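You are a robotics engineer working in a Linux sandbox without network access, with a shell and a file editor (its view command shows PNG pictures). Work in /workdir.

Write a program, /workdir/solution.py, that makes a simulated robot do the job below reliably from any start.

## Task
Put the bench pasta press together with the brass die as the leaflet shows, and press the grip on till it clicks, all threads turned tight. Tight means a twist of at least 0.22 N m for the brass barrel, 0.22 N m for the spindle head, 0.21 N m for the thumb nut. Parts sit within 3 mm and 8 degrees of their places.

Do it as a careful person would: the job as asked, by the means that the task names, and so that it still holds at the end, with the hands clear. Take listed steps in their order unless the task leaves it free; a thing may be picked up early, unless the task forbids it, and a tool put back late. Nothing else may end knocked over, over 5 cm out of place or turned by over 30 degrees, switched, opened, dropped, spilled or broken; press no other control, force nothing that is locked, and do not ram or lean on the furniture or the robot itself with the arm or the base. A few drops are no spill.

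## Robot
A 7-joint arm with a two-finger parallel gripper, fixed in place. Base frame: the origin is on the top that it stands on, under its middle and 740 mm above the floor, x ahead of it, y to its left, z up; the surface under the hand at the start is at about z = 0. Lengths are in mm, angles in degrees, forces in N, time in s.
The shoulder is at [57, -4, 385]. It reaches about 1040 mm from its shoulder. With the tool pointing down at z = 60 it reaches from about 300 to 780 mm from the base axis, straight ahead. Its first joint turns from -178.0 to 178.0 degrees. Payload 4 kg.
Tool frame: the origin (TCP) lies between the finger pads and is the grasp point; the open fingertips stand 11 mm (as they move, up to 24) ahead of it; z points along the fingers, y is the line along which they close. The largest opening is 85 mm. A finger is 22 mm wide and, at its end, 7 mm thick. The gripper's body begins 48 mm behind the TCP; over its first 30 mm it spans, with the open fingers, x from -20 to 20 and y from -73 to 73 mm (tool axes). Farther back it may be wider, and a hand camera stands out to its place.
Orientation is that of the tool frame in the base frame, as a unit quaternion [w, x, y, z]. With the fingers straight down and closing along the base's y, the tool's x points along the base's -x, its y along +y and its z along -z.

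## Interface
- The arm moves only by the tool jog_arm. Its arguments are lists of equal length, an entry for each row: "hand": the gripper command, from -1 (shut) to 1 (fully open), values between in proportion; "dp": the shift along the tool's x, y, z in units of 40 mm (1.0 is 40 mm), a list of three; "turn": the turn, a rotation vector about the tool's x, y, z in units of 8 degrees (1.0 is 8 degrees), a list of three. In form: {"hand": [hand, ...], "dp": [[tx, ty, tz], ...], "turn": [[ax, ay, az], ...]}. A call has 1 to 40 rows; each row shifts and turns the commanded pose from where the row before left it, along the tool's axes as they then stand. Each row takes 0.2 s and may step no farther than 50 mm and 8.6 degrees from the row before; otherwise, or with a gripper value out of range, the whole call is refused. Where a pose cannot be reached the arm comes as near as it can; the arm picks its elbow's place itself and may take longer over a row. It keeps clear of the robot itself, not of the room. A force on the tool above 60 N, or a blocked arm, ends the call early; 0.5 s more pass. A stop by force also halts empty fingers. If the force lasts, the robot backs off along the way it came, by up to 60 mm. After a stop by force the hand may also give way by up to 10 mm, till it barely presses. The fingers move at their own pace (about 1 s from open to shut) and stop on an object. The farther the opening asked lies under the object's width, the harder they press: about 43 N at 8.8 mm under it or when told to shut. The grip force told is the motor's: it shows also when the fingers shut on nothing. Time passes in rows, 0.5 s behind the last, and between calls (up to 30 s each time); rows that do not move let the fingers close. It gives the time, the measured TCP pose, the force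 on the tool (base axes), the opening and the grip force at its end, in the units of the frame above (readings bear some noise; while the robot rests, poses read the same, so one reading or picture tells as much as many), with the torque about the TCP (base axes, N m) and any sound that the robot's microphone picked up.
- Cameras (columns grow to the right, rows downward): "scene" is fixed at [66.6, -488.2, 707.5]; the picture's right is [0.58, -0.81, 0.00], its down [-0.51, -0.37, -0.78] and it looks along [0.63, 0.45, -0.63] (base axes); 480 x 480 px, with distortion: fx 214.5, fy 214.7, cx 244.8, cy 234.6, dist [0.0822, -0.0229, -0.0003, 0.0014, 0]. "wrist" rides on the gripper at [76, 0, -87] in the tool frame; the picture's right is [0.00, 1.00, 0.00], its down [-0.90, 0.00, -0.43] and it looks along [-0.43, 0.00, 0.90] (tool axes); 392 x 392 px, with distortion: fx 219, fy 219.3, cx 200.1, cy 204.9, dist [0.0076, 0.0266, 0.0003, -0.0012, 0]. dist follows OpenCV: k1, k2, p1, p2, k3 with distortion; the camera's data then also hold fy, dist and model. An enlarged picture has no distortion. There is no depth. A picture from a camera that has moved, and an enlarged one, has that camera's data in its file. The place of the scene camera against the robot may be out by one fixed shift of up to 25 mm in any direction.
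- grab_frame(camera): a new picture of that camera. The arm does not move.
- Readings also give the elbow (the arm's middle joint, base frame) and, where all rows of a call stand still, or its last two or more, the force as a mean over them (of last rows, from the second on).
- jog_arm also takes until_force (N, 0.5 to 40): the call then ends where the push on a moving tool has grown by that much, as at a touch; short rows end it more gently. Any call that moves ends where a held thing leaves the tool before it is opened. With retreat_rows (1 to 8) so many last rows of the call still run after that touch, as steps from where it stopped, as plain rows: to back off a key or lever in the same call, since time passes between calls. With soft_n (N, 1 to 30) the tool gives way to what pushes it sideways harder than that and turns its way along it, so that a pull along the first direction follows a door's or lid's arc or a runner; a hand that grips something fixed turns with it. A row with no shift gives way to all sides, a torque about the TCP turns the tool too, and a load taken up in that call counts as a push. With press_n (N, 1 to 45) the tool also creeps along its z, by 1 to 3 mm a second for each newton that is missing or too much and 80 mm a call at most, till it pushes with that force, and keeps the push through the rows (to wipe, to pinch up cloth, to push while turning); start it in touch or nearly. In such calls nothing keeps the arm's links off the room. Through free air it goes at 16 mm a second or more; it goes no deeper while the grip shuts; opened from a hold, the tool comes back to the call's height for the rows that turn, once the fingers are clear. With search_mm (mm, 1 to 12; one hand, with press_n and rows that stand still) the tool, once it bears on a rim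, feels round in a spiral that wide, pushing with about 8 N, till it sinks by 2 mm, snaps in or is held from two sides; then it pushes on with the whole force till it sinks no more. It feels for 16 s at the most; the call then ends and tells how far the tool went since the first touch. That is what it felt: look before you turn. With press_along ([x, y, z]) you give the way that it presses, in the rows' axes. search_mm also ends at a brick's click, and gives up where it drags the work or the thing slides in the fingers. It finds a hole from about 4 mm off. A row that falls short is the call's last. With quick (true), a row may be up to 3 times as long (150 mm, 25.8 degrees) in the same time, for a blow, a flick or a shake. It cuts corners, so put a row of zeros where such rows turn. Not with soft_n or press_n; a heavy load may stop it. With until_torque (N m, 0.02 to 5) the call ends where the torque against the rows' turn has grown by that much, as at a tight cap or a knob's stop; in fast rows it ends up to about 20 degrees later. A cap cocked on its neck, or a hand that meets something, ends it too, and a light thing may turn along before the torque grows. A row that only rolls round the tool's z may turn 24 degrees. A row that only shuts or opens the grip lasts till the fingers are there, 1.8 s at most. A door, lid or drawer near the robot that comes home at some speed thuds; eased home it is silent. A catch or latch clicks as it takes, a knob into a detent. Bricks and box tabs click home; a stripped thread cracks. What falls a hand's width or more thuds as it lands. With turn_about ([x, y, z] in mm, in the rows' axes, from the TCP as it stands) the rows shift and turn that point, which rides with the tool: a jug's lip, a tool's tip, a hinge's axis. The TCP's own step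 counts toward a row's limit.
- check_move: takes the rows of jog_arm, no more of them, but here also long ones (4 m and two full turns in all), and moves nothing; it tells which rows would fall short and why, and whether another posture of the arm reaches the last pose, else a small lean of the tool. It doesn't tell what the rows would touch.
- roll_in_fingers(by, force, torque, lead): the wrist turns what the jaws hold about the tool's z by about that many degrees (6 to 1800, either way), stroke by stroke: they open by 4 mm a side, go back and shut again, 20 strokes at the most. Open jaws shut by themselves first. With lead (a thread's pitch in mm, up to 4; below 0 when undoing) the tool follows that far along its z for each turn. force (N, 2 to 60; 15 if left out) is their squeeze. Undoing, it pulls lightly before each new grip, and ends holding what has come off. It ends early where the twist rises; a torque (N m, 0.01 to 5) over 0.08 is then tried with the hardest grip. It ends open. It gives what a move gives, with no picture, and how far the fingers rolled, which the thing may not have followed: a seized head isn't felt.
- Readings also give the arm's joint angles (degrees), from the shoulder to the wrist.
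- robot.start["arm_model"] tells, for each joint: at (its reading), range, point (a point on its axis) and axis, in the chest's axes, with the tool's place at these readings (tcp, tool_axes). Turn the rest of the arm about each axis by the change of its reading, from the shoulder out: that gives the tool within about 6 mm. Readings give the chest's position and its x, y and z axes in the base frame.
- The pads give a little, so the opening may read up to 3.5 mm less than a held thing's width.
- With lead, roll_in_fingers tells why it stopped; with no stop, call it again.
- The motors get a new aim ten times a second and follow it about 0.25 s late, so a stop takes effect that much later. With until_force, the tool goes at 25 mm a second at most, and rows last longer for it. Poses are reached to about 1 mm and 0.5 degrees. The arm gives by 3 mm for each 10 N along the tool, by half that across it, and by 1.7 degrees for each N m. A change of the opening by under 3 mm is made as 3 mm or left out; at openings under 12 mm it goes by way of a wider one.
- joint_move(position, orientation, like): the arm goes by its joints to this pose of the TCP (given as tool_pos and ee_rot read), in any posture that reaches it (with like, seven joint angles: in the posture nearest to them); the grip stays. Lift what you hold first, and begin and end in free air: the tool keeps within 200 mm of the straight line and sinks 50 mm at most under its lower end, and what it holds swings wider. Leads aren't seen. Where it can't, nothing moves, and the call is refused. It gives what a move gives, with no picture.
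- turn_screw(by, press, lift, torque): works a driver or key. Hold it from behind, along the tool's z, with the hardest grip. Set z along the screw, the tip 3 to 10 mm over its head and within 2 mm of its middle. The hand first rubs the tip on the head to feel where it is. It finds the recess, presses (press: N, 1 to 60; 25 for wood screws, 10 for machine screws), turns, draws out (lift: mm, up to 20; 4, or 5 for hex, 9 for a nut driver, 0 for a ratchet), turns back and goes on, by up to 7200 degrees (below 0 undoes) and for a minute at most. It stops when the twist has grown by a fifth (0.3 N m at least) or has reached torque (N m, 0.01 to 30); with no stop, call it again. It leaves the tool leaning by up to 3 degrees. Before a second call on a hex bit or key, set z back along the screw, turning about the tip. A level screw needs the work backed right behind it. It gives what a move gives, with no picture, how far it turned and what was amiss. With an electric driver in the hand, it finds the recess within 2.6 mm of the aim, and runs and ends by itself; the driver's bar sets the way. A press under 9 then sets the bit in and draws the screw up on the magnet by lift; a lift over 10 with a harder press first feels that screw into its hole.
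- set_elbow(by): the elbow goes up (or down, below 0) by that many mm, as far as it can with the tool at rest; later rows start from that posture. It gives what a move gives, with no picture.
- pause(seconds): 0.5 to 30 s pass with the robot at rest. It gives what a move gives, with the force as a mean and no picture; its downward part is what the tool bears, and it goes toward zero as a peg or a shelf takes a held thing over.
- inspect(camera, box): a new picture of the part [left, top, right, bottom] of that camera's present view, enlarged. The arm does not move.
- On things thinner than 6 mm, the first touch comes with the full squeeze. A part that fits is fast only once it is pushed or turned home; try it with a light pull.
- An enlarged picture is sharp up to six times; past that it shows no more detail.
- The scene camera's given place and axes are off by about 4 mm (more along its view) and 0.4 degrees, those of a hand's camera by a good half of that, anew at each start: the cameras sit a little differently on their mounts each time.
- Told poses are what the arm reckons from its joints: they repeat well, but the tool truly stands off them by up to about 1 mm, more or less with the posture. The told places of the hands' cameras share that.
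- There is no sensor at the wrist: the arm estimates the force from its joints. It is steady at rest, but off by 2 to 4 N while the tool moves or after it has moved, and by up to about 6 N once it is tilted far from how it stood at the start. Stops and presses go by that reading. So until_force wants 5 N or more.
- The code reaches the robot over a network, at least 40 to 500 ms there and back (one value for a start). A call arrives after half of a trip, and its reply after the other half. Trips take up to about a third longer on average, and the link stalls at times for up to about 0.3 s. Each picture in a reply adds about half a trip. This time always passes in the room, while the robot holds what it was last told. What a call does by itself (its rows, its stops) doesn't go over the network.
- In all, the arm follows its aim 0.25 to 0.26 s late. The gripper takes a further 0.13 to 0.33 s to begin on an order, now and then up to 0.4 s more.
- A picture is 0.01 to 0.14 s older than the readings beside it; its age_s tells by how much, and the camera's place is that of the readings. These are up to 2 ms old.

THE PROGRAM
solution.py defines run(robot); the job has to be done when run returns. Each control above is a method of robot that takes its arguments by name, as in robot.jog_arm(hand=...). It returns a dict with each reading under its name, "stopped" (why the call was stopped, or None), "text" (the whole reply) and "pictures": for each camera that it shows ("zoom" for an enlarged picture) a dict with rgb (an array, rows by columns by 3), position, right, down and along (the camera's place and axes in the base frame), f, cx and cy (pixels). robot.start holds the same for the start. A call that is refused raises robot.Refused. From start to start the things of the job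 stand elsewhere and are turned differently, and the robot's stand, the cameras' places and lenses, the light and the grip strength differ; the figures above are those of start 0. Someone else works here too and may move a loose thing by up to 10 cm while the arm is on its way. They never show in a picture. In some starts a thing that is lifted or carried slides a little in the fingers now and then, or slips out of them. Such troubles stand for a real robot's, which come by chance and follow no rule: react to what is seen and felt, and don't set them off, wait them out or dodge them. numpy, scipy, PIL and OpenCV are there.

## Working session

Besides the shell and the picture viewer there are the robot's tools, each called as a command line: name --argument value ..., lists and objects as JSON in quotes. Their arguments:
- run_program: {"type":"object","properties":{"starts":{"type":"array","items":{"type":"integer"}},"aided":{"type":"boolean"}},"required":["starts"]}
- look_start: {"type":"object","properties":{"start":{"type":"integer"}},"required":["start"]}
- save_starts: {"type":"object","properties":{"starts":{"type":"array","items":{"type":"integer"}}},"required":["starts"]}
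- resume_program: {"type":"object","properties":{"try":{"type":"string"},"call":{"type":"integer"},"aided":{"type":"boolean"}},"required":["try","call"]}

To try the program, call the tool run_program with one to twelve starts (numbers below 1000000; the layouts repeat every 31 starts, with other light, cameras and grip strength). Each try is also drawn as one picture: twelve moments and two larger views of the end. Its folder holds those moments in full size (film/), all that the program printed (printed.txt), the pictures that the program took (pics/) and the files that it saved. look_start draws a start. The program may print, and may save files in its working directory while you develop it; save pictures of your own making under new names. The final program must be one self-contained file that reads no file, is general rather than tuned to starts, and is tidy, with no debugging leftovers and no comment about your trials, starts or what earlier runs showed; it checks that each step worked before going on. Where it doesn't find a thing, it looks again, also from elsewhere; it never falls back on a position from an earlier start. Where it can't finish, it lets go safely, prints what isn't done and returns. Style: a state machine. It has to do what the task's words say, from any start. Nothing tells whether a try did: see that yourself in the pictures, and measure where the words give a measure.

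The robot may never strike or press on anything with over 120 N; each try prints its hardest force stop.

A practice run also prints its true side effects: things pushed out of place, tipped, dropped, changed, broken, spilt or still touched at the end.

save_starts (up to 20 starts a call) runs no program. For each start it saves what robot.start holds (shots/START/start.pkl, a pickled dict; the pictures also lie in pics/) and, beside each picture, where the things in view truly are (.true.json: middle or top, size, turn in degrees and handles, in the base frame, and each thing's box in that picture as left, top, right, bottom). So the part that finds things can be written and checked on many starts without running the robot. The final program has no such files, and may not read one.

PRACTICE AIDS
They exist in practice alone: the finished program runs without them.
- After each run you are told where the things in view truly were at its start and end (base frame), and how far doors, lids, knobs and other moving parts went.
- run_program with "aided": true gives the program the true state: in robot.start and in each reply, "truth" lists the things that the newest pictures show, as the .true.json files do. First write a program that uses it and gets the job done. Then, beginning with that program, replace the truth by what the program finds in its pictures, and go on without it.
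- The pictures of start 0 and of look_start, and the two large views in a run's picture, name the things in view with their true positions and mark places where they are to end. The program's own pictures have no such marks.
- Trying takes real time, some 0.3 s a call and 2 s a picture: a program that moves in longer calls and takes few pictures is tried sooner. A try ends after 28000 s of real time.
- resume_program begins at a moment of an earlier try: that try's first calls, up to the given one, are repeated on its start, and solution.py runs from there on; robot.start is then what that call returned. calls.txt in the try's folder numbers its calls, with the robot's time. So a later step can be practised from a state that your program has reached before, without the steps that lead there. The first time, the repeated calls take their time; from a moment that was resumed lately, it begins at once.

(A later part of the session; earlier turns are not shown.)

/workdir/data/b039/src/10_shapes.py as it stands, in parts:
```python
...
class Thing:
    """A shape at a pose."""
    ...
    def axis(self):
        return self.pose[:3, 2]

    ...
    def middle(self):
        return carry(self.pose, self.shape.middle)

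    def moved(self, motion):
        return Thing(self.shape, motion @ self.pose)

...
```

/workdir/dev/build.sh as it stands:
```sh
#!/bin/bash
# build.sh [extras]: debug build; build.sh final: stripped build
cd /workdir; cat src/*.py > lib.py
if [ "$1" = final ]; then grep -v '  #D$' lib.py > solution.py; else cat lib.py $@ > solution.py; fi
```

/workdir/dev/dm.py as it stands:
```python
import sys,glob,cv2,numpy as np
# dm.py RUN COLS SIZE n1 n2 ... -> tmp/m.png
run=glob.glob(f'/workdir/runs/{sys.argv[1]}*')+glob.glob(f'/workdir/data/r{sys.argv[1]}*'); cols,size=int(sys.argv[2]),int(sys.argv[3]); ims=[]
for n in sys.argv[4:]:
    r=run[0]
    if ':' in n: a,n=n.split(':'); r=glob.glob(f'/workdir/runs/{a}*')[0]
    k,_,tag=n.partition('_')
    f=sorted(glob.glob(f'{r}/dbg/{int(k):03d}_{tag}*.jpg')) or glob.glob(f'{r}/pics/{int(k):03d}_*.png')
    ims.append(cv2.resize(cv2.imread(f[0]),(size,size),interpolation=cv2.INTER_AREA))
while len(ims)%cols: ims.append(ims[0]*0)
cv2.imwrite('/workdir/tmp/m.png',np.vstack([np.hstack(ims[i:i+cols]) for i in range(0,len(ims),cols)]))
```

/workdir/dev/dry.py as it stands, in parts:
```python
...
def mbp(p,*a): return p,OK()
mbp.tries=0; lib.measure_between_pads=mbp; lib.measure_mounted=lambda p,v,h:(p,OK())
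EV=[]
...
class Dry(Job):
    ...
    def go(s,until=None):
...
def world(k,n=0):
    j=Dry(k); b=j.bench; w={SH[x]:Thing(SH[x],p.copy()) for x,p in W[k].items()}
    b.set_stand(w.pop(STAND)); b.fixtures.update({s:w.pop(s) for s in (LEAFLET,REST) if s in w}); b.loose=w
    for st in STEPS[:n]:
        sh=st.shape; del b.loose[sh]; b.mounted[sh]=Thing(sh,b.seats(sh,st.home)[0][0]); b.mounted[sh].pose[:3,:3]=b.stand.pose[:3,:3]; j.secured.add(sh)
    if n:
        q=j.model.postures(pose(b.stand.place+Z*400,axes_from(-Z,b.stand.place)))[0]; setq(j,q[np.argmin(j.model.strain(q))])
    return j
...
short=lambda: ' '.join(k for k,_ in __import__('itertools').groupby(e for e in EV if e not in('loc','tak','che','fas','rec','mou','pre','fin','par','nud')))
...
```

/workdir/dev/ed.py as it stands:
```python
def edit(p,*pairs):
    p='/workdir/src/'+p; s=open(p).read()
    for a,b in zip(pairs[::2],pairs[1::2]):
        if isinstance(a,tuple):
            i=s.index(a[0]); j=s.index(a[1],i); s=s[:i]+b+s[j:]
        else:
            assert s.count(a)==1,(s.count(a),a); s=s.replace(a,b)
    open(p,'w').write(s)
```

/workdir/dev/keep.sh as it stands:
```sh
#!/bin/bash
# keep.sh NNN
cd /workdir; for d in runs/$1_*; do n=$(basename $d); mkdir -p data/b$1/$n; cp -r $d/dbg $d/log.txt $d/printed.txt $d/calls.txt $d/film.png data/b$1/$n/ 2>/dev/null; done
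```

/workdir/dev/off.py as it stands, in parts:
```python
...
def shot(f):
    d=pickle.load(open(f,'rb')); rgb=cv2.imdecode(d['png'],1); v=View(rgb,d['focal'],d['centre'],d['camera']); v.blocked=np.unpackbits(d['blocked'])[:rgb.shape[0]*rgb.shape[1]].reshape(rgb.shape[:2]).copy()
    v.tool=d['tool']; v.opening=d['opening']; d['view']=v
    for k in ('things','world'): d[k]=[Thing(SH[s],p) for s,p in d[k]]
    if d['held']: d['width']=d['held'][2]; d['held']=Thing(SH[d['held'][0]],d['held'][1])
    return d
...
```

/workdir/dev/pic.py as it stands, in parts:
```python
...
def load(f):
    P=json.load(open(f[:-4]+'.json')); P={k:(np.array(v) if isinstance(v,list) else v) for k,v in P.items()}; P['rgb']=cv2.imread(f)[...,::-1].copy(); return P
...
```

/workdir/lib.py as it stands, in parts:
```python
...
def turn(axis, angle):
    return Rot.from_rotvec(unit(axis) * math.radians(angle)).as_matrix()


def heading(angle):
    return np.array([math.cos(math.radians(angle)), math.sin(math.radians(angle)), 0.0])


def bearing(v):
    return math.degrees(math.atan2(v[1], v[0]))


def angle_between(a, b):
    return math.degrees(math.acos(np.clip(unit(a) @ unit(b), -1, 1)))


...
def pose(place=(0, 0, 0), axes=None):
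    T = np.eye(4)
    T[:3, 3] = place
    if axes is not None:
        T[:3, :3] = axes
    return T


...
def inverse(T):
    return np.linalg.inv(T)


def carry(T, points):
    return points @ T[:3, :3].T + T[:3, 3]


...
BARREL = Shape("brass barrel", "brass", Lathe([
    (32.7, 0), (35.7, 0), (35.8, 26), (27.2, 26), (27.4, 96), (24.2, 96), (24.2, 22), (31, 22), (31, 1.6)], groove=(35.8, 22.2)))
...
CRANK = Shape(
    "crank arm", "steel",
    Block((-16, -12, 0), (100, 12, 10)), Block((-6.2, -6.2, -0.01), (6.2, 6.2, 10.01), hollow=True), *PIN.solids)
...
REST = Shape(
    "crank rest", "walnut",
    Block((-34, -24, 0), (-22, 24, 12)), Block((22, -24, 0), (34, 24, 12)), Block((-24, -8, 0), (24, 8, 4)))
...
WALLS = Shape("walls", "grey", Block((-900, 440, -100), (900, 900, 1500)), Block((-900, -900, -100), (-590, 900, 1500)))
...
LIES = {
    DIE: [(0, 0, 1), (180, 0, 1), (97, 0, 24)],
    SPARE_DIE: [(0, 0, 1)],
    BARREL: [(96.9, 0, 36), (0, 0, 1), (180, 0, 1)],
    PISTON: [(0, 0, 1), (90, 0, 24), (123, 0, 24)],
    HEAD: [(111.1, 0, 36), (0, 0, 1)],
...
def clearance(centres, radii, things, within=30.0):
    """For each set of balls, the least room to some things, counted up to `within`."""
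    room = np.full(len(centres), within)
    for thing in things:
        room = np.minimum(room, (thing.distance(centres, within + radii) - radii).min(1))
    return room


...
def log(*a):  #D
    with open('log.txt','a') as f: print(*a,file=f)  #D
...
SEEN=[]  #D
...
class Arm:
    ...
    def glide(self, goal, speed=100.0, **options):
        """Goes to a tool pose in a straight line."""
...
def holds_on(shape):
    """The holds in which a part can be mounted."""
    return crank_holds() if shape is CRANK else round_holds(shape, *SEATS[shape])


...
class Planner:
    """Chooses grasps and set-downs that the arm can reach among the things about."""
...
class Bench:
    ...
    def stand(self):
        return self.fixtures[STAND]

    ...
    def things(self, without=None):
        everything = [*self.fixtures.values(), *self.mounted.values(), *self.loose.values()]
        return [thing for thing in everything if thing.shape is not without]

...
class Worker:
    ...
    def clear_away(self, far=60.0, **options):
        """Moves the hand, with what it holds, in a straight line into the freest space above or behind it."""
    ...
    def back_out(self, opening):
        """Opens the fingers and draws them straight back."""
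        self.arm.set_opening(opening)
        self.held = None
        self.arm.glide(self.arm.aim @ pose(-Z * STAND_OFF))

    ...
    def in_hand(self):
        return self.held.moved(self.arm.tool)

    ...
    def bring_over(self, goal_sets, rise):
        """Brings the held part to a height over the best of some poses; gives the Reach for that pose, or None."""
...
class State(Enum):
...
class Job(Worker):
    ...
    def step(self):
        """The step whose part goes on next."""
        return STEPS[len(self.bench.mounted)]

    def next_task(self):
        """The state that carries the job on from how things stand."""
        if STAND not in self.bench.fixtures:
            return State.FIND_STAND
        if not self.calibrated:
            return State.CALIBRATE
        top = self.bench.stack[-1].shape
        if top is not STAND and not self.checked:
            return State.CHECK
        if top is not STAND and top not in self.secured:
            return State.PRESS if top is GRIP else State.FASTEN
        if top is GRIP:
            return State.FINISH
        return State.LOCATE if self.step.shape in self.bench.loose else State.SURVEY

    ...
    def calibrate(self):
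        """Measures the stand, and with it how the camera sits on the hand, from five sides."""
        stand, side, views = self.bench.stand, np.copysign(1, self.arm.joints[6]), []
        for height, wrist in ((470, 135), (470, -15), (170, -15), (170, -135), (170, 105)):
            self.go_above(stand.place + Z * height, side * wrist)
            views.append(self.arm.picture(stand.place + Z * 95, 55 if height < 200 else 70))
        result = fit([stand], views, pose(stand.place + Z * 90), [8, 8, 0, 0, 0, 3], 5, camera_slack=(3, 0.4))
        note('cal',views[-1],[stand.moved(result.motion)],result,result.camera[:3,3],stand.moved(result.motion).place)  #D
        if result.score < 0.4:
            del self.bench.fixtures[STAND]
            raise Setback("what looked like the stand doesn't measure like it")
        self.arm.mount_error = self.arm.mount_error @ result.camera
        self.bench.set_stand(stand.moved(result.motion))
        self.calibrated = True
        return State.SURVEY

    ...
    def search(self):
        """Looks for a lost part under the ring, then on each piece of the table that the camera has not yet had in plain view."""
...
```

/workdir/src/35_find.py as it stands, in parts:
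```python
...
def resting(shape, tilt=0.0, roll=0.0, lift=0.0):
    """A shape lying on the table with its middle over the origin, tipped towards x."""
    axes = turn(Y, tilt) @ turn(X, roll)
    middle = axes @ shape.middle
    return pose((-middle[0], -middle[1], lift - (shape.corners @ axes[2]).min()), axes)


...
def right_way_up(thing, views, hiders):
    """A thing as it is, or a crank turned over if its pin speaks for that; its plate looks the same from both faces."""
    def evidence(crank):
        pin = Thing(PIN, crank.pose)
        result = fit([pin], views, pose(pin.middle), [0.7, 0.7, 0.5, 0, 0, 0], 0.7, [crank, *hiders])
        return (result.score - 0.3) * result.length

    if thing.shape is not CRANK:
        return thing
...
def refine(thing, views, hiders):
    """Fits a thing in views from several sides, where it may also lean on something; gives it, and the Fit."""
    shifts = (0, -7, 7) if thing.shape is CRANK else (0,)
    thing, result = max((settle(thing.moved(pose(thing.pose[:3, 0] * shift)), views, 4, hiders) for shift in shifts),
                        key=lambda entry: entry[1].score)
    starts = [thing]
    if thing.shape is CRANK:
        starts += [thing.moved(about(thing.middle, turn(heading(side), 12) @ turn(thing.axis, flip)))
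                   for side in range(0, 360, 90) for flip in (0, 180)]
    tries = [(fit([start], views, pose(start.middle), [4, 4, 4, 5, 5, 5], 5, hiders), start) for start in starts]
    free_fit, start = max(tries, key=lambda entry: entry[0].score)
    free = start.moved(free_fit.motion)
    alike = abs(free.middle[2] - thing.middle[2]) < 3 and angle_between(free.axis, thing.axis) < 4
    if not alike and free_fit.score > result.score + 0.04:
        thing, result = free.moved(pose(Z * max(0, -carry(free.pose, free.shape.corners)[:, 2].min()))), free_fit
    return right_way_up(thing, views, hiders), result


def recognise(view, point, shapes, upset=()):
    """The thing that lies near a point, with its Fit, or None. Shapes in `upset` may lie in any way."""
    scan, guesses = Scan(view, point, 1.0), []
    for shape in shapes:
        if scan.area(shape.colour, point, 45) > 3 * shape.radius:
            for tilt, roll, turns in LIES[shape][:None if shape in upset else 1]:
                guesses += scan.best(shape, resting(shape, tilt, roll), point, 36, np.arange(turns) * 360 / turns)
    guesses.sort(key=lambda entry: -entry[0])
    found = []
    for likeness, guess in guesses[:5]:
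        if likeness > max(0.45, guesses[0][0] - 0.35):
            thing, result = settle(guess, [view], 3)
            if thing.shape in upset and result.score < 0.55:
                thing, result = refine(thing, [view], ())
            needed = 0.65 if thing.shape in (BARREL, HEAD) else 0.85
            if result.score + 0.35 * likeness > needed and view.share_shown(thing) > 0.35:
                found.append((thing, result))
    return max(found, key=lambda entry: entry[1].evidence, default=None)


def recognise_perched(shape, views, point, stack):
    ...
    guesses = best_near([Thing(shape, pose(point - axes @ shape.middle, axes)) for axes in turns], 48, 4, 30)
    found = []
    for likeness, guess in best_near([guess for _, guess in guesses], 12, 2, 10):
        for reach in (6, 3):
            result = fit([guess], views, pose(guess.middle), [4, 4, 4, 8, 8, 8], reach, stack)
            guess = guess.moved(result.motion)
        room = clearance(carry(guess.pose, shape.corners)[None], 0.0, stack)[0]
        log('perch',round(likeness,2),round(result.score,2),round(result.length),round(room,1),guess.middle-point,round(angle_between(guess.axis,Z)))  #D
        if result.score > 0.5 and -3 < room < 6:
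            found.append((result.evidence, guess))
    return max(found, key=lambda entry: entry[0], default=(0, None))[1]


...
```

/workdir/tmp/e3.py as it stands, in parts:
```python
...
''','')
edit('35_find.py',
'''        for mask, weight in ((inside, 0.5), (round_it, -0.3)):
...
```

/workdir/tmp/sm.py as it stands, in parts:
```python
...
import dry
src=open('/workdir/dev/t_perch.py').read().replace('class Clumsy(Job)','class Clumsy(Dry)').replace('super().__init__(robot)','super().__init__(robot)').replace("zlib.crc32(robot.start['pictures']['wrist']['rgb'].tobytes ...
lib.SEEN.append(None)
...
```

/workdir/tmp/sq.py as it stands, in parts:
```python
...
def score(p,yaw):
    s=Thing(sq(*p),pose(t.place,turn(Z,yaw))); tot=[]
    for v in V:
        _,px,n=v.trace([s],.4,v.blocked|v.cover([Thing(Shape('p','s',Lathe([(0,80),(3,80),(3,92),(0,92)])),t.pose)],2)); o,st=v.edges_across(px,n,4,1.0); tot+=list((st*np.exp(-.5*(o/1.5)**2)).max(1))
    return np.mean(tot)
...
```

```bash
cd /workdir && dev/keep.sh 043 >/dev/null 2>&1; df -h /workdir | tail -1; python dev/drops.py 'runs/043_*' | sed -E 's/(( ![a-z ]+@[0-9]+){4})( ![a-z ]+@[0-9]+)+/\1 .../; s/!not on the press/!nop/g; s/!nowhere on the table/!nowh/g' | cut -c1-620
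```

```text
/dev/vda        252G   13G   69G  16% /
== 043_start1
  die@47 17 | die@75 20 | barre@230 | pisto@296 111 | head@322 | crank@389 !nop@398 0 | crank@442 !nop@450 0 | nut@518 !nop@526 !nowh@549 !nop@624 !longer where it was@721 ... G
== 043_start2
  die@74 17 | die@96 14 | barre@147 | pisto@234 19 | pisto@259 43 | head@309 18 | head@339 !nop@345 111 P 111 !now the measured one@427 0 | crank@531 !nop@541 90 P 174(TRUE 0 err2 @603) !arm has been moved@603 0 !now the measured one@622 0 | crank@657 !nop@665 177(TRUE 17 err12 @702) !arm has been moved@702 12 | nut@747
== 043_start5
  die@47 26 | die@74 16 | barre@119 | pisto@205 31 | pisto@235 34 | head@291 !nop@301 111 P 111 | head@374 | crank@446 !nop@452 0 | crank@493 !nop@501 170 P 0 | nut@641 28 | nut@665 49 !did not come away@678 !nop@689 180? P 90 | grip@839
== 043_start9
  die@47 16 | die@69 14 | barre@121 | pisto@186 79 | pisto@214 41 | head@279 !nop@290 0 | head@335 18 | crank@469 !nop@478 0 | crank@523 !nop@531 0 | nut@605 !nop@616 180 P 90 | nut@682 | grip@759
== 043_start13
  die@51 21 | die@77 16 | barre@122 | pisto@194 72 | pisto@224 78 | head@283 23 | head@318 | crank@392 !nop@400 0 | crank@443 !nop@450 0 P 0 | nut@543 | grip@619 !nop@627 86 | grip@675
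== 043_start16
  die@63 66 !of the brass die@82 66 | die@111 18 | barre@161 | pisto@226 65 | pisto@256 37 | head@344 !nop@356 !longer where it was@410 !longer where it was@466 !nowh@491 ... G
== 043_start20
  die@47 18 | die@68 16 | barre@181 | pisto@246 80 | pisto@277 74 | head@378 | crank@487 22 | crank@509 !nop@515 90 P !now the measured one@560 0 | nut@620 36 | nut@641 | grip@711
== 043_start21
  die@77 17 | die@100 16 | barre@210 | pisto@266 77 | pisto@296 73 | head@377 | crank@461 57(TRUE 90 err302 @480) !arm has been moved@480 !nop@485 90 | crank@529 !nop@538 176(TRUE 0 err2 @574) !arm has been moved@574 175(TRUE 0 err2 @588) !arm has been moved@588 175(TRUE 0 err2 @602) !arm has been moved@602 0 !arm has been moved@616 0 !has left the fingers@627 168(TRUE 0 err5 @656) N 171(TRUE 0 err3 @672) N G
== 043_start23
  die@48 17 | die@70 10 | barre@117 | pisto@179 74 | pisto@208 65 | head@266 | crank@346 !nop@355 151(TRUE 31 err10 @393) N !arm can't be reached@393 151(TRUE 31 err9 @402) N 0 P 0 !now the measured one@450 90 | crank@487 !nop@496 178(TRUE 0 err1 @534) !arm has been moved@534 179(TRUE 0 err1 @548) !arm has been moved@548 179(TRUE 0 err1 @561) !arm has been moved@561 179(TRUE 0 err0 @574) !arm has been moved@574 179(TRUE 0 err0 @588) !arm has been moved@588 0 | nut@634 !nop@642 !nowh@666 !nop@751 !longer where it was@825 ... G
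== 043_start26
  die@52 15 | die@79 11 | barre@124 | pisto@237 64 | pisto@265 21 | head@343 | crank@415 17 | crank@437 !nop@443 0 | nut@510 !nop@517 90 | nut@556 !nop@566 90 !now the measured one@611 180 P 90 | grip@747
== 043_start28
  die@67 15 | die@89 16 | barre@138 | pisto@201 111 | head@230 7 | head@257 18 | crank@340 !nop@348 90 | crank@392 !nop@401 0 P 0 | nut@493 | grip@658
== 043_start29
  die@50 15 | die@76 10 | barre@126 | pisto@190 77 | pisto@221 37 | head@305 21 | head@338 | crank@421 !nop@429 90 | crank@478 !nop@487 0 P 0 | nut@586 !nop@593 180? P 90 | nut@661 49 | grip@758 !nop@766 86 | grip@810
```

```bash
cd /workdir && grep -h "measured one" runs/043_*/log.txt | grep SETB | cut -c1-330 | sort | uniq -c | head -5; grep -v '^>>' runs/043_start23/log.txt | grep -v "^rest?\|^spot" | awk '/call 520|call 52[0-9]/{f=1} f' | head -12 | cut -c1-150; ls runs/043_start23/dbg | grep -E "^5[2-4].*(refine|confirm).jpg" | tr '\n' ' '; ls runs/043_start21/dbg | grep -E "^5[5-7].*(refine|confirm).jpg" | tr '\n' ' ';  ls runs/043_start2/dbg | grep -E "^(59|60|69|70).*(refine|confirm).jpg" | tr '\n' ' '; sed -n 1,125p src/50_arm.py
```

```text
     12 SETBACK the arm was stopped on its way: the held thing left the tool; the commanded pose is now the measured one
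===== LOCATE 4 t 1331.6 call 527
refine 532 crank arm score 0.85 len 1043 [ 639.4 -120.9   14.3] 178
refine 534 crank arm score 0.85 len 1043 [ 639.4 -120.9   14.3] 178
===== TAKE 4 t 1340.0 call 534
TRUE crank arm ([640.0, -120.0, 14.0], 'tilt', 0) est [ 639.4 -120.9   14.3] 178
plan PARK 4.0 w 24 open 46.0 lean 45 pitch 135 [74.1  0.  -9.1] 1.7 0.0
confirm 538 crank arm score 0.16 len 423 [-2.4 -2.4  1.2] [-0.4  3.4 -0.3] 0.85
SETBACK the crank arm has been moved
===== RECOVER 4 t 1353.2 call 538
===== LOCATE 4 t 1360.5 call 540
rest 545 crank rest score 0.0 len 0 [ 531.8 -226.3    6. ]
refine 546 crank arm score 0.78 len 1055 [ 640.5 -119.5   13.5] 179
532_refine.jpg 534_refine.jpg 538_confirm.jpg 546_refine.jpg 548_refine.jpg 572_refine.jpg 574_refine.jpg 601_refine.jpg 603_refine.jpg 606_confirm.jpg 700_refine.jpg 702_refine.jpg 705_confirm.jpg # ---------------------------------------------------------------- the arm itself

import time  #D
np.set_printoptions(precision=1,suppress=True,linewidth=250)  #D
def log(*a):  #D
    with open('log.txt','a') as f: print(*a,file=f)  #D
KNOWN=('text','t','tool_pos','ee_rot','wrist_force','torque','opening','grip_force','joint angles','elbow',"joints allow a turn about the tool's z of",'chest position','chest axes','truth','pictures','mean force')  #D
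COUNT=[0,0]  #D
SEEN=[]  #D
class Setback(Exception):
    """A step did not go as planned."""


class Refusal(Setback):
    """The robot would not take an order."""


class Arm:
    """Moves the robot, and takes pictures with the hand's camera."""

    ROW_TIME = 0.2

    def __init__(self, robot):
        self.robot = robot
        self.reading = robot.start
        self.model = Kinematics(robot.start)
        self.asked_opening = WIDEST
        self.aim = self.tool
        self.lens = robot.start["pictures"]["wrist"]
        self.told_mount = inverse(self.tool) @ self.camera_of(self.lens)
        self.mount_error = np.eye(4)
        self.heard = ""

    @staticmethod
    def camera_of(picture):
        axes = np.column_stack([picture["right"], picture["down"], picture["along"]])
        return pose(picture["position"], Rot.from_matrix(axes).as_matrix())

    @property
    def tool(self):
        w, x, y, z = self.reading["ee_rot"]
        return pose(self.reading["tool_pos"], Rot.from_quat([x, y, z, w]).as_matrix())

    @property
    def joints(self):
        return np.array(self.reading["joint angles"])

    @property
    def opening(self):
        return self.reading["opening"]

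    @property
    def mount(self):
        """The camera's pose in the tool frame."""
        return self.told_mount @ self.mount_error

    def call(self, control, **arguments):
        """Runs one of the robot's controls; gives the reason why it was stopped, if it was."""
        try:
            self.reading = getattr(self.robot, control)(**arguments)
        except self.robot.Refused as refusal:
            log('REFUSED',COUNT[0],control,refusal,np.round(self.joints).astype(int).tolist(),np.round(arguments.get('like',[])).astype(int).tolist(),np.round(arguments.get('position',[])),self.reading['tool_pos'])  #D
            raise Refusal(f"{control} was refused: {refusal}") from refusal
        COUNT[0]+=1; log('>>',COUNT[0],control,{k:v for k,v in arguments.items() if k not in('hand','dp','turn','like','position','orientation','press_along')},len(arguments.get('dp',[])),self.reading['t'],self.reading['tool_pos'],self.reading['wrist_force'],self.reading['torque'][2],self.reading['opening'],np.round(self.joints).astype(int).tolist(),{k:str(v)[:110] for k,v in self.reading.items() if k not in KNOWN and v is not None and not k.startswith('stopped in')})  #D
        self.heard += str(self.reading.get("heard") or "")
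        return self.reading["stopped"] or next((line for line in self.reading if line.startswith("out of reach")), None)

    def jog(self, steps, **options):
        """Runs rows, each given as a shift in mm and a rotation vector in degrees along the tool's axes."""
        steps = np.reshape(steps, (-1, 6))
        hand = float(np.clip(2 * self.asked_opening / WIDEST - 1, -1, 1))
        for first in range(0, len(steps), 40):
            rows = steps[first:first + 40]
            stopped = self.call("jog_arm", hand=[hand] * len(rows), dp=(rows[:, :3] / 40).tolist(),
                                turn=(rows[:, 3:] / 8).tolist(), **options)
            if stopped or "press_n" in options:
                self.aim = self.tool
            else:
                for row in rows:
                    self.aim = self.aim @ twist(row)
            if stopped:
                return stopped
        return None

    def glide(self, goal, speed=100.0, **options):
        """Goes to a tool pose in a straight line."""
        change = inverse(self.aim) @ goal
        swing = Rot.from_matrix(change[:3, :3]).as_rotvec(degrees=True)
        far, wide = gap(self.aim, goal)
        count = max(1, math.ceil(far / (speed * self.ROW_TIME)), math.ceil(wide / 6))
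        steps = [np.append(change[:3, 3] @ Rot.from_rotvec(swing * k / count, degrees=True).as_matrix(), swing) / count
                 for k in range(count)]
        return self.jog(steps, **options)

    def set_opening(self, opening):
        self.asked_opening = float(np.clip(opening, 0, WIDEST))
        self.jog(np.zeros((3, 6)))

    def swing(self, q):
        """Goes by the joints to a posture; tells whether the robot found a way."""
        goal = self.model.tools(q[None])[0]
        x, y, z, w = Rot.from_matrix(goal[:3, :3]).as_quat().tolist()
        try:
            stopped = self.call("joint_move", position=goal[:3, 3].tolist(), orientation=[w, x, y, z], like=q.tolist())
        except Refusal:
            return False
        self.aim = self.tool if stopped else goal
        if stopped:
            raise Setback(f"the arm was stopped on its way: {stopped}")
        return True

    def trail(self, q):
        """Leads the tool by rows along the way that a joint move to the posture q would give it."""
        path = np.linspace(self.joints, q, 100)
        tools, steps, at, last = self.model.tools(path), [], self.aim, 0
        for k in range(1, len(path)):
            ahead = min(k + 1, len(path) - 1)
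            far, wide = gap(at, tools[ahead])
            if k == ahead or far > 38 or wide > 7.5 or np.abs(path[ahead] - path[last]).max() > 9:
                change = inverse(at) @ tools[k]
                steps.append(np.append(change[:3, 3], Rot.from_matrix(change[:3, :3]).as_rotvec(degrees=True)))
                at, last = tools[k], k
        stopped = self.jog(steps)
        if stopped:
            raise Setback(f"the arm was stopped on its way: {stopped}")
```

```bash
cd /workdir && python dev/dm.py 043_start23 4 300 043_start23:532_refine 043_start23:534_refine 043_start21:572_refine 043_start21:574_refine 043_start2:601_refine 043_start2:603_refine 043_start2:700_refine 043_start2:702_refine; grep -B7 "measured one" runs/043_start{2,20,23,26}/log.txt | grep -E "=====|held|plan" | cut -c14-150 | head -20
```

```text
t2/log.txt-held 427 spindle head score 0.77 len 607 ([0.42, 0.77, 0.76, 0.76, 0.76], 5) [5.6 1.1] [594.4  -0.6  99.9]
t2/log.txt-===== MOUNT 3 t 882.9 call 427
t2/log.txt:>> 430 joint_move {} 0 891.9 [385.5, 140.6, 255.7] [1.3, 2.8, -0.2] -0.01 27.3 [-12, 32, -5, 114, -40, 63, -33] {'stopped': 't
t2/log.txt:SETBACK the arm was stopped on its way: the held thing left the tool; the commanded pose is now the measured one
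t2/log.txt-held 622 crank arm score 0.92 len 363 ([0.92, 0.92, 0.91, 0.91, 0.92], 5) [0.6 0.7] [544.7 -42.1  69.7]
t2/log.txt-===== MOUNT 4 t 1367.6 call 622
t2/log.txt:>> 623 joint_move {} 0 1369.4 [533.8, -18.6, 106.4] [0.8, 2.3, 0.5] 0.1 12.3 [-1, 46, 2, 101, -3, 33, -48] {'stopped': 'the he
t2/log.txt:SETBACK the arm was stopped on its way: the held thing left the tool; the commanded pose is now the measured one
t20/log.txt-held 147 brass barrel score 0.77 len 730 ([0.77, 0.77, 0.77, 0.63, 0.63], 5) [0.2 0.5] [161.3 264.4 109.4]
t20/log.txt-===== MOUNT 1 t 325.1 call 147
t20/log.txt:>> 148 joint_move {} 0 328.8 [175.4, 256.4, 108.6] [0.7, -0.3, -1.2] 0.11 42.8 [85, 40, 2, 129, 35, 27, 22] {'stopped': 'the 
t20/log.txt:SETBACK the arm was stopped on its way: the held thing left the tool; the commanded pose is now the measured one
t20/log.txt-plan MOUNT 2.1 w 39 open 61.0 lean 51 pitch 60 [12.6 -0.  41.3] 1.1 0.0
t20/log.txt:>> 334 jog_arm {'until_force': 18} 6 862.6 [667.0, -75.2, 65.1] [2.3, -1.9, 0.4] 0.29 27.2 [-31, 68, -2, 88, -79, 50, 148] {'
t20/log.txt-held 454 crank arm score 0.98 len 367 ([0.96, 0.97, 0.96, 0.98, 0.94], 5) [0.6 0.7] [543.8 -38.   70.5]
t20/log.txt-===== MOUNT 4 t 1240.1 call 454
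t20/log.txt:>> 455 joint_move {} 0 1243.4 [514.3, -37.2, 161.7] [0.0, -0.1, 0.6] -0.01 11.5 [-21, 41, -24, 103, 24, 41, 68] {'stopped': '
t20/log.txt:SETBACK the arm was stopped on its way: the held thing left the tool; the commanded pose is now the measured one
t20/log.txt-held 560 crank arm score 0.89 len 136 ([0.89, 0.88, 0.88, 0.64, 0.44], 5) [0.9 0.4] [ 616.7 -295.4   82.6]
t20/log.txt-===== PARK 4 t 1504.2 call 560Traceback (most recent call last):
  File "/workdir/dev/dm.py", line 9, in <module>
    ims.append(cv2.resize(cv2.imread(f[0]),(size,size),interpolation=cv2.INTER_AREA))
                                     ~^^^
IndexError: list index out of range
```

View /workdir/tmp/m.png

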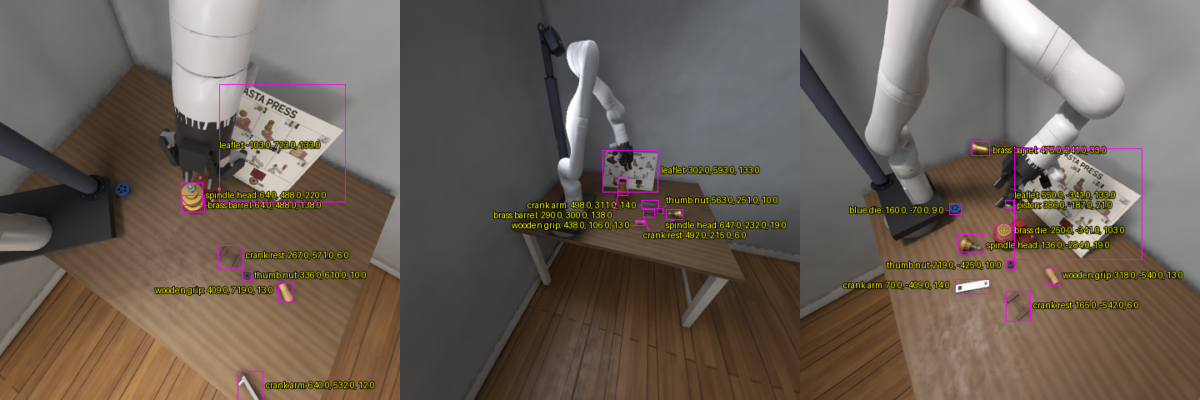

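```bash
cd /workdir && sed -i "s|r=glob.glob(f'/workdir/runs/{a}\*')\[0\]|r=sorted(glob.glob(f'/workdir/runs/{a}*'))[0]|" dev/dm.py && python dev/dm.py 043_start23 4 300 043_start23:532_refine 043_start23:534_refine 043_start21:572_refine 043_start21:574_refine 043_start2:601_refine 043_start2:603_refine 043_start2:700_refine 043_start2:702_refine
```

```text
(no output)
```

View /workdir/tmp/m.png

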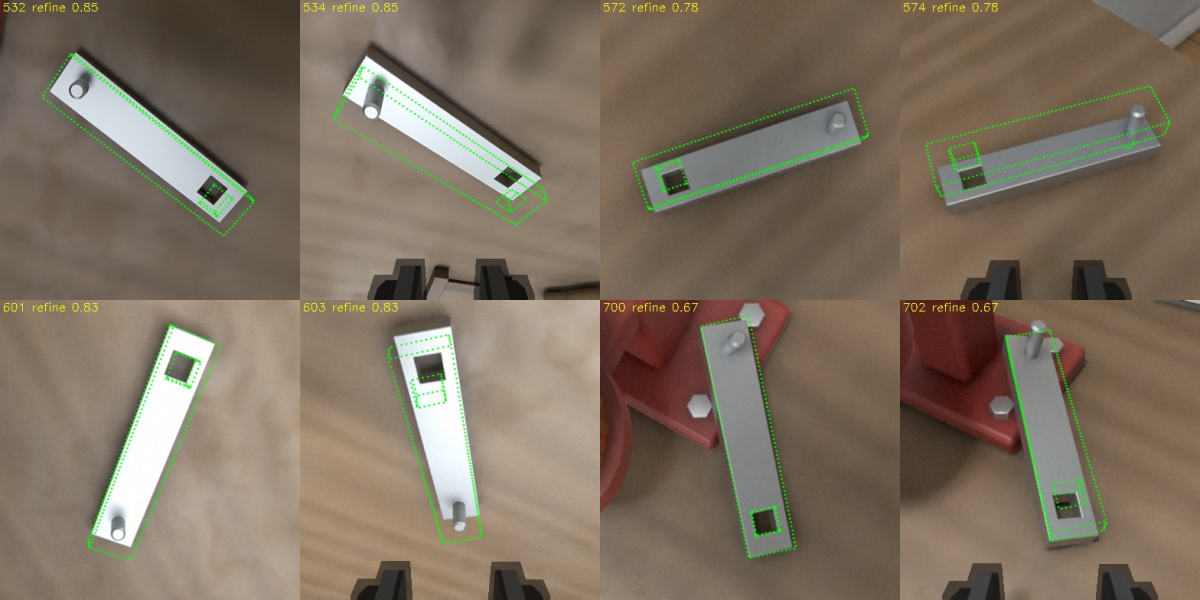

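```bash
cd /workdir && python - <<'E'
import sys; sys.path[:0]=['dev']
from ed import edit
edit('35_find.py',
"""        return (result.score - 0.3) * result.length

    if thing.shape is not CRANK:""",
"""        return (result.score - 0.3) * result.length + 6 * min(crank.bottom + 4, 0)

    if thing.shape is not CRANK:""",
("    free = start.moved(free_fit.motion)\n","def recognise(view"),
'''    free = right_way_up(start.moved(free_fit.motion), views, hiders)
    alike = abs(free.middle[2] - thing.middle[2]) < 3 and angle_between(free.axis, thing.axis) < 4
    if free.axis @ thing.axis < 0 or (not alike and free_fit.score > result.score + 0.04):
        return free.moved(pose(Z * max(0, -free.bottom))), free_fit
    return thing, result


''')
edit('10_shapes.py',
"    def moved(self, motion):",
'''    @property
    def bottom(self):
        return carry(self.pose, self.shape.corners)[:, 2].min()

    def moved(self, motion):''')
E
sed -n 138,172p src/10_shapes.py; dev/build.sh; cat > tmp/cr.py <<'E'
import sys,re,os; sys.path[:0]=['/workdir/dev']
from off import *
half=int(sys.argv[1]); n=0; bad=0
for dd in sorted(glob.glob('/workdir/data/b04[23]/*/dbg')+glob.glob('/workdir/data/b03[79]/*/dbg'))[half::2]:
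    fs=[f for f in sorted(glob.glob(dd+'/*_refine.pkl')) if pickle.load(open(f,'rb'))['things'][0][0]=='crank arm']
    L=open(dd+'/../log.txt').read()
    for a,b in zip(fs[::2],fs[1::2]):
        A,B=shot(a),shot(b); t=A['things'][0]; views=[A['view'],B['view']]; hid=[x for x in A['world'] if x.shape not in (CRANK,REST,WALLS)]
        k=int(os.path.basename(b).split('_')[0]); m=re.search(r"call %d\nTRUE crank arm \(\[(.*?)\], 'tilt', (\S+)\)"%k,L)
        true=(np.array([float(x) for x in m.group(1).split(',')]),float(m.group(2))) if m else (t.middle,angle_between(t.axis,Z))
        yaw=bearing(t.pose[:3,0]); out=[]
        starts=[t]
        if abs(t.axis[2])>.7: starts+=[Thing(CRANK,pose(t.middle*[1,1,0],turn(Z,yaw))@resting(CRANK,*l)) for l in ((0,0),(-10,180))]
        for s in starts:
            r,f=refine(s,views,hid); e=math.dist(r.middle,true[0]); da=abs(angle_between(r.axis,Z)-true[1]); n+=1
            out.append((round(e),round(angle_between(r.axis,Z)),round(f.score,2),e>3 or da>5))
        if any(o[-1] for o in out): bad+=1; print(dd.split('/')[-2],k,true,out,flush=True)
print(n,bad)
E
(timeout 560 python tmp/cr.py 0 > tmp/u0.txt 2>&1 & timeout 560 python tmp/cr.py 1 > tmp/u1.txt 2>&1; wait); cat tmp/u0.txt tmp/u1.txt | sed 's/np.True_/X/g; s/np.False_/-/g; s/True/X/g; s/False/-/g'
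```

```text
class Thing:
    """A shape at a pose."""

    shape: Shape
    pose: np.ndarray

    @property
    def place(self):
        return self.pose[:3, 3]

    @property
    def axis(self):
        return self.pose[:3, 2]

    @property
    def middle(self):
        return carry(self.pose, self.shape.middle)

    @property
    def bottom(self):
        return carry(self.pose, self.shape.corners)[:, 2].min()

    def moved(self, motion):
        return Thing(self.shape, motion @ self.pose)

    def distance(self, points, within=0.0):
        """Distances to the surface; those over `within` may come out too small."""
        offset = points - self.middle
        result = np.sqrt(np.einsum("...i,...i", offset, offset)) - self.shape.radius
        near = result < within
        result[near] = self.shape.distance(carry(inverse(self.pose), points[near]))
        return result


def in_sight(points, eye, things, step=2.5):
037_start153 267 (array([417.7,  19.5,  21. ]), 19.74783149522846) [(0, 20, 0.86, -), (0, 20, 0.86, -), (1, 8, 0.82, X)]
042_start30 415 (array([252.,  56.,  12.]), 90.0) [(20, 84, 0.71, X)]
042_start30 462 (array([438., 383.,  14.]), 0.0) [(3, 8, 0.74, X), (3, 8, 0.74, X), (3, 9, 0.85, X)]
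043_start23 402 (array([578.,  47.,  18.]), 31.0) [(1, 29, 0.95, -), (6, 166, 0.61, X), (1, 29, 0.82, -)]
176 4
037_start144 277 (array([527.8,   2.4,  14. ]), 0.0) [(0, 0, 0.73, -), (0, 0, 0.73, -), (2, 12, 0.83, X)]
039_start164 401 (array([640.4, 320.6,  24.9]), 12.575854602317174) [(17, 167, 0.67, X), (17, 168, 0.67, X), (20, 170, 0.61, X)]
043_start2 603 (array([518., -10.,  14.]), 0.0) [(2, 6, 0.83, X), (0, 0, 0.73, -), (2, 6, 0.83, X)]
043_start2 702 (array([466., 302.,  24.]), 17.0) [(3, 10, 0.64, X), (7, 4, 0.58, X), (6, 6, 0.64, X)]
043_start21 616 (array([ 828., -406.,   14.]), 0.0) [(1, 0, 0.74, -), (1, 0, 0.74, -), (2, 5, 0.85, X)]
043_start21 627 (array([ 828., -406.,   14.]), 0.0) [(1, 0, 0.75, -), (1, 0, 0.75, -), (2, 5, 0.85, X)]
043_start21 656 (array([ 901., -402.,   14.]), 0.0) [(3, 13, 0.82, X), (1, 0, 0.75, -), (3, 13, 0.82, X)]
043_start21 672 (array([ 883., -425.,   14.]), 0.0) [(2, 9, 0.84, X), (1, 0, 0.77, -), (2, 8, 0.86, X)]
043_start9 460 (array([499., 135.,  14.]), 0.0) [(1, 0, 0.79, -), (1, 0, 0.79, -), (2, 7, 0.81, X)]
141 9
```

```bash
cd /workdir && cat > tmp/ps.py <<'E'
import glob,re,numpy as np
rows=[]
for f in sorted(glob.glob('/workdir/data/b043/*/log.txt')):
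    L=[l for l in open(f) if not l.startswith('>>')]; i=0
    while i<len(L):
        if L[i].startswith('perchview'):
            m=[re.search(r'perchview (\d+) (.*?) score.*?\[(.*?)\] (.*)',l) for l in L[i:i+3]]; i+=3; P=[]
            while L[i].startswith('perch '): P.append(L[i]); i+=1
            tr=[x.group(4) for x in m if 'None' not in x.group(4)]; pt=np.array(m[0].group(3).split(),float)
            c=[(float(p.split()[2]),int(p.split()[3]),float(p.split()[4]),float(p.split()[1]),np.array(re.search(r'\[(.*?)\]',p).group(1).split(),float),int(p.split()[-1])) for p in P]
            ok=[x for x in c if -3<x[2]<6] or c; b=max(ok,key=lambda x:(x[0]-.4)*x[1])
            if tr:
                t=np.array(re.search(r'\[(.*?)\]',tr[-1]).group(1).split(','),float); near=np.linalg.norm(t-pt)<80
            else: near=False
            rows.append((near,m[0].group(2),b[0],b[1],b[2],b[3],round(np.linalg.norm(t-pt-b[4])) if near else None,f.split('/')[-2][4:],m[0].group(1)))
        else: i+=1
print('perched:'); 
for n in ('brass die','piston','spindle head','crank arm','thumb nut','wooden grip','brass barrel'):
    r=[x for x in rows if x[0] and x[1]==n]; print(n,[(x[2],x[3],x[4],x[6]) for x in sorted(r,key=lambda x:x[2])][:12])
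    r=sorted([x for x in rows if not x[0] and x[1]==n],key=lambda x:-x[2]); print('   absent',len(r),[(x[2],x[3],x[4],x[5]) for x in r[:4]])
E
python tmp/ps.py
```

```text
perched:
brass die [(0.76, 897, -0.8, 1), (0.76, 730, -0.7, 1), (0.77, 880, -0.5, 1)]
   absent 0 []
piston [(0.63, 972, -1.3, 2), (0.65, 984, -0.1, 1), (0.66, 960, -0.5, 0), (0.68, 981, -0.1, 1), (0.68, 981, -0.6, 1), (0.68, 945, -0.6, 0), (0.68, 924, -0.6, 1), (0.69, 994, -0.1, 1), (0.72, 1009, -0.1, 1), (0.74, 985, -0.3, 1), (0.74, 1027, 0.0, 1), (0.76, 919, -0.3, 1)]
   absent 0 []
spindle head [(0.75, 2340, 1.7, 0), (0.75, 2254, 2.7, 1)]
   absent 6 [(0.36, 445, -7.8, 0.51), (0.33, 381, -9.8, 0.49), (0.23, 234, -9.8, 0.5), (0.21, 596, -8.7, 0.47)]
crank arm []
   absent 21 [(0.53, 1346, 25.3, 0.53), (0.51, 1012, -1.0, 0.45), (0.45, 1491, 24.3, 0.46), (0.41, 1371, 27.8, 0.48)]
thumb nut []
   absent 11 [(0.29, 64, -6.8, 0.44), (0.27, 68, -4.2, 0.42), (0.19, 104, -5.8, 0.45), (0.18, 76, -5.0, 0.44)]
wooden grip []
   absent 6 [(0.16, 76, -9.0, 0.31), (0.16, 194, -2.2, 0.32), (0.1, 131, -2.2, 0.35), (0.08, 103, -2.9, 0.35)]
brass barrel []
   absent 0 []
```

```bash
cd /workdir && python - <<'E'
import sys; sys.path[:0]=['dev']
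from ed import edit
edit('35_find.py',"if result.score > 0.5 and -3 < room < 6:","if result.score > 0.57 and -3 < room < 6:")
E
grep -v '^>>' runs/043_start21/log.txt | grep -E "^(=====|SETB|TRUE)" | sed -n 4,16p | cut -c1-110; grep -v '^>>' runs/043_start16/log.txt | grep -E "spindle head'|SETB|=====" | awk '/call 356/{f=1} f' | head -12 | cut -c1-120; ls runs/042_start4/dbg | grep -E "^(19|20).*refine.jpg" | tr '\n' ' '; ls runs/043_start16/dbg | grep -E "^(40|41).*jpg" | tr '\n' ' '
```

```text
===== LOCATE 0 t 73.5 call 32
===== TAKE 0 t 83.5 call 39
TRUE brass die ([393.0, -65.0, 9.0], 'tilt', 0) est [393.9 -64.8   9. ] 0
SETBACK the brass die has left the fingers
===== RECOVER 0 t 104.5 call 48
===== SURVEY 0 t 109.1 call 50
===== LOCATE 0 t 115.5 call 60
===== TAKE 0 t 131.5 call 67
TRUE brass die ([393.0, -65.0, 9.0], 'tilt', 0) est [394.1 -64.7   9. ] 0
===== MOUNT 0 t 152.3 call 77
SETBACK DROP
===== RECOVER 0 t 162.4 call 82
===== CHECK 1 t 168.1 call 85
===== CHECK 4 t 888.9 call 356
SETBACK the spindle head is not on the press
===== RECOVER 3 t 923.4 call 372
===== CHECK 3 t 931.3 call 373
===== SURVEY 3 t 935.0 call 375
===== SEARCH 3 t 958.3 call 387
spot 408 [161.7  94.4  15. ] ('spindle head', array([139. ,  68.6,  19.2]), 0.49, 44)
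===== LOCATE 3 t 990.5 call 410
SETBACK the spindle head is no longer where it was
===== RECOVER 3 t 1008.9 call 419
===== SURVEY 3 t 1014.9 call 420
===== SEARCH 3 t 1052.2 call 436
198_refine.jpg 200_refine.jpg 207_refine.jpg 209_refine.jpg 400_spot.jpg 404_spot.jpg 405_spot.jpg 408_spot.jpg 409_spot.jpg 410_spot.jpg 414_spot.jpg 415_spot.jpg 418_spot.jpg 419_spot.jpg 
```

```bash
cd /workdir && python dev/dm.py 043_start16 4 300 043_start16:408_spot 043_start16:414_spot 042_start4:198_refine 042_start4:200_refine; python - <<'E'
import cv2,numpy as np
a=cv2.imread('/workdir/tmp/m.png'); b=[cv2.resize(cv2.imread(f'/workdir/runs/{r}/film.png')[600:1000,120:520],(600,600)) for r in ('043_start16','042_start4')]
cv2.imwrite('/workdir/tmp/m.png',np.vstack([a,np.hstack(b)[150:520]]))
E
```

```text
(no output)
```

View /workdir/tmp/m.png

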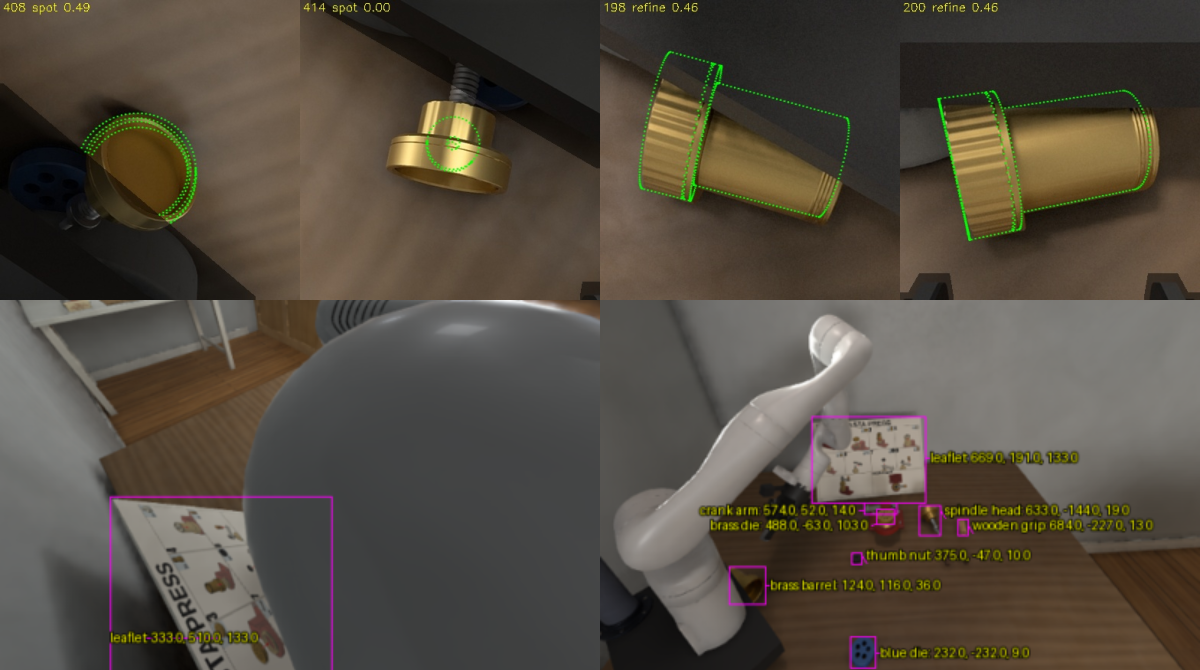

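```bash
cd /workdir && cat > dev/t_hide.py <<'E'


import zlib
class Clumsy(Job):
    PATIENCE = 8
    def __init__(self, robot):
        super().__init__(robot)
        self.hidden = set(); self.rng = np.random.default_rng(zlib.crc32(robot.start['pictures']['wrist']['rgb'].tobytes())); self.goals = None
    def truth(self, shape):
        t = getattr(SEEN[-1], 'truth', {}).get(shape.name)
        return t and (t['centre'], 'tilt', t['tilt'])
    def take(self):
        p = self.bench.loose[self.step.shape]
        log('TRUE', p.shape.name, self.truth(p.shape), 'est', p.middle, round(angle_between(p.axis, Z)))
        return super().take()
    def plan_transfer(self, part):
        shape, bench, rng = part.shape, self.bench, self.rng; self.goals = None
        if shape not in self.hidden:
            planner = Planner(self.model, bench.things(shape)); under = shape is not BARREL and rng.random() < 0.6
            for k in range(40):
                xy = heading(rng.uniform(0, 360)) * rng.uniform(0, 32) if under and k < 3 else np.array([rng.uniform(-540, 580), rng.uniform(-370, 380), 0])
                spot = carry(bench.stand.pose, xy)
                if not (under and k < 3) and (not 260 < np.linalg.norm(spot) < 830 or (np.linalg.norm(xy) < 380 and xy[1] < 60)): continue
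                tilt, roll, _ = LIES[shape][0]
                rests = [resting(shape, tilt, roll, 2.5) @ pose(axes=turn(Z, s)) for s in (range(0, 360, 15) if tilt else [0])]
                ok = [y for y in range(0, 360, 15) if clearance(carry(pose(spot, turn(Z, y)) @ rests[0], shape.corners)[None], 0.0, bench.things(shape))[0] > 8]
                if not ok: continue
                goals = np.array([pose(spot, turn(Z, y)) @ r for y in ok for r in rests])
                transfer = planner.transfer(part, holds_on(shape), goals, self.arm.joints, self.failed_grasps)
                if transfer:
                    self.goals = goals
                    return transfer, State.PARK
            self.hidden.add(shape)
        return super().plan_transfer(part)
    def park(self):
        if self.goals is None: return super().park()
        goals, self.goals, arm, shape = self.goals, None, self.arm, self.held.shape
        self.hidden.add(shape)
        reach = self.bring_over([goals], 10)
        if reach is None: return super().park()
        arm.glide(pose(-Z * 4) @ reach.tool, 12, until_force=6)
        log('DROP', shape.name, carry(inverse(self.bench.stand.pose), self.in_hand.middle))
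        self.bench.loose[shape] = self.in_hand
        self.back_out(reach.opening); self.clear_away()
        del self.bench.loose[shape]
        self.setbacks[len(self.secured)] = 0; self.last_seen = None
        return State.SURVEY
def run(robot):
    global print
    import builtins; say = builtins.print; print = lambda *a, **k: say(*a, **k) if k or isinstance(a[0], str) else None
    Clumsy(robot).run()
E
dev/build.sh; cat > tmp/sm2.py <<'E'
import sys; sys.path[:0]=['/workdir/dev']
from dry import *
import dry
src=open('/workdir/dev/t_hide.py').read().replace('class Clumsy(Job)','class Clumsy(Dry)').replace("zlib.crc32(robot.start['pictures']['wrist']['rgb'].tobytes())",'1').replace('del self.bench.loose[shape]','pass').replace('return State.SURVEY','return State.LOCATE')
lib.SEEN.append(None)
log=lambda *a: builtins.print(*a) if a[0]=='DROP' else None; exec(src); dry.Dry=Clumsy
t0=time.time(); j=world(4); print(j.go(),short(),time.time()-t0)
E
timeout 560 python tmp/sm2.py; dev/build.sh dev/t_hide.py
```

```text
DROP brass die [ 4.4 -1.4  7.5]
DROP brass barrel [-509.1  195.1   31.5]
DROP piston [-360.1  357.4   19.5]Traceback (most recent call last):
  File "/workdir/tmp/sm2.py", line 7, in <module>
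    t0=time.time(); j=world(4); print(j.go(),short(),time.time()-t0)
                                      ~~~~^^
  File "/workdir/dev/dry.py", line 56, in go
    try: st=getattr(s,st.name.lower())()
            ~~~~~~~~~~~~~~~~~~~~~~~~~~^^
  File "/workdir/lib.py", line 2265, in check
    clear = result.score > 0.35 and shows_white(seen, views[-1], bench.stack[:-1]) if shape is PISTON else result.score > 0.5
                                    ~~~~~~~~~~~^^^^^^^^^^^^^^^^^^^^^^^^^^^^^^^^^^^
  File "/workdir/lib.py", line 807, in shows_white
    pixels = view.project(points[in_sight(points, view.eye, hiders)])
             ^^^^^^^^^^^^
AttributeError: 'types.SimpleNamespace' object has no attribute 'project'
```

```bash
cd /workdir && sed -i 's/^mbp.tries=0;/lib.shows_white=lambda *a:True; mbp.tries=0;/' dev/dry.py && timeout 560 python tmp/sm2.py
```

```text
DROP brass die [ 4.4 -1.4  7.5]
DROP brass barrel [-509.1  195.1   31.5]
DROP piston [-360.1  357.4   19.5]
DROP spindle head [-470.2  111.    17.7]
DROP thumb nut [310.4  77.7   8. ]
DROP wooden grip [-453.7   -3.7   11.3]
True [P2.8/60/60] [M3.1/60/60] [P1.7/31/70] [M1.9/27/70] [P1.4/0/0] [M2.5/0/0] [P1.7/31/80] [M2.1/51/60] [P3.5/0/0] >0 [M1.7/0/0] [P2.0/10/10] [M1.7/10/10] [P1.5/14/100] [M3.2/14/100] 107.42808723449707
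```

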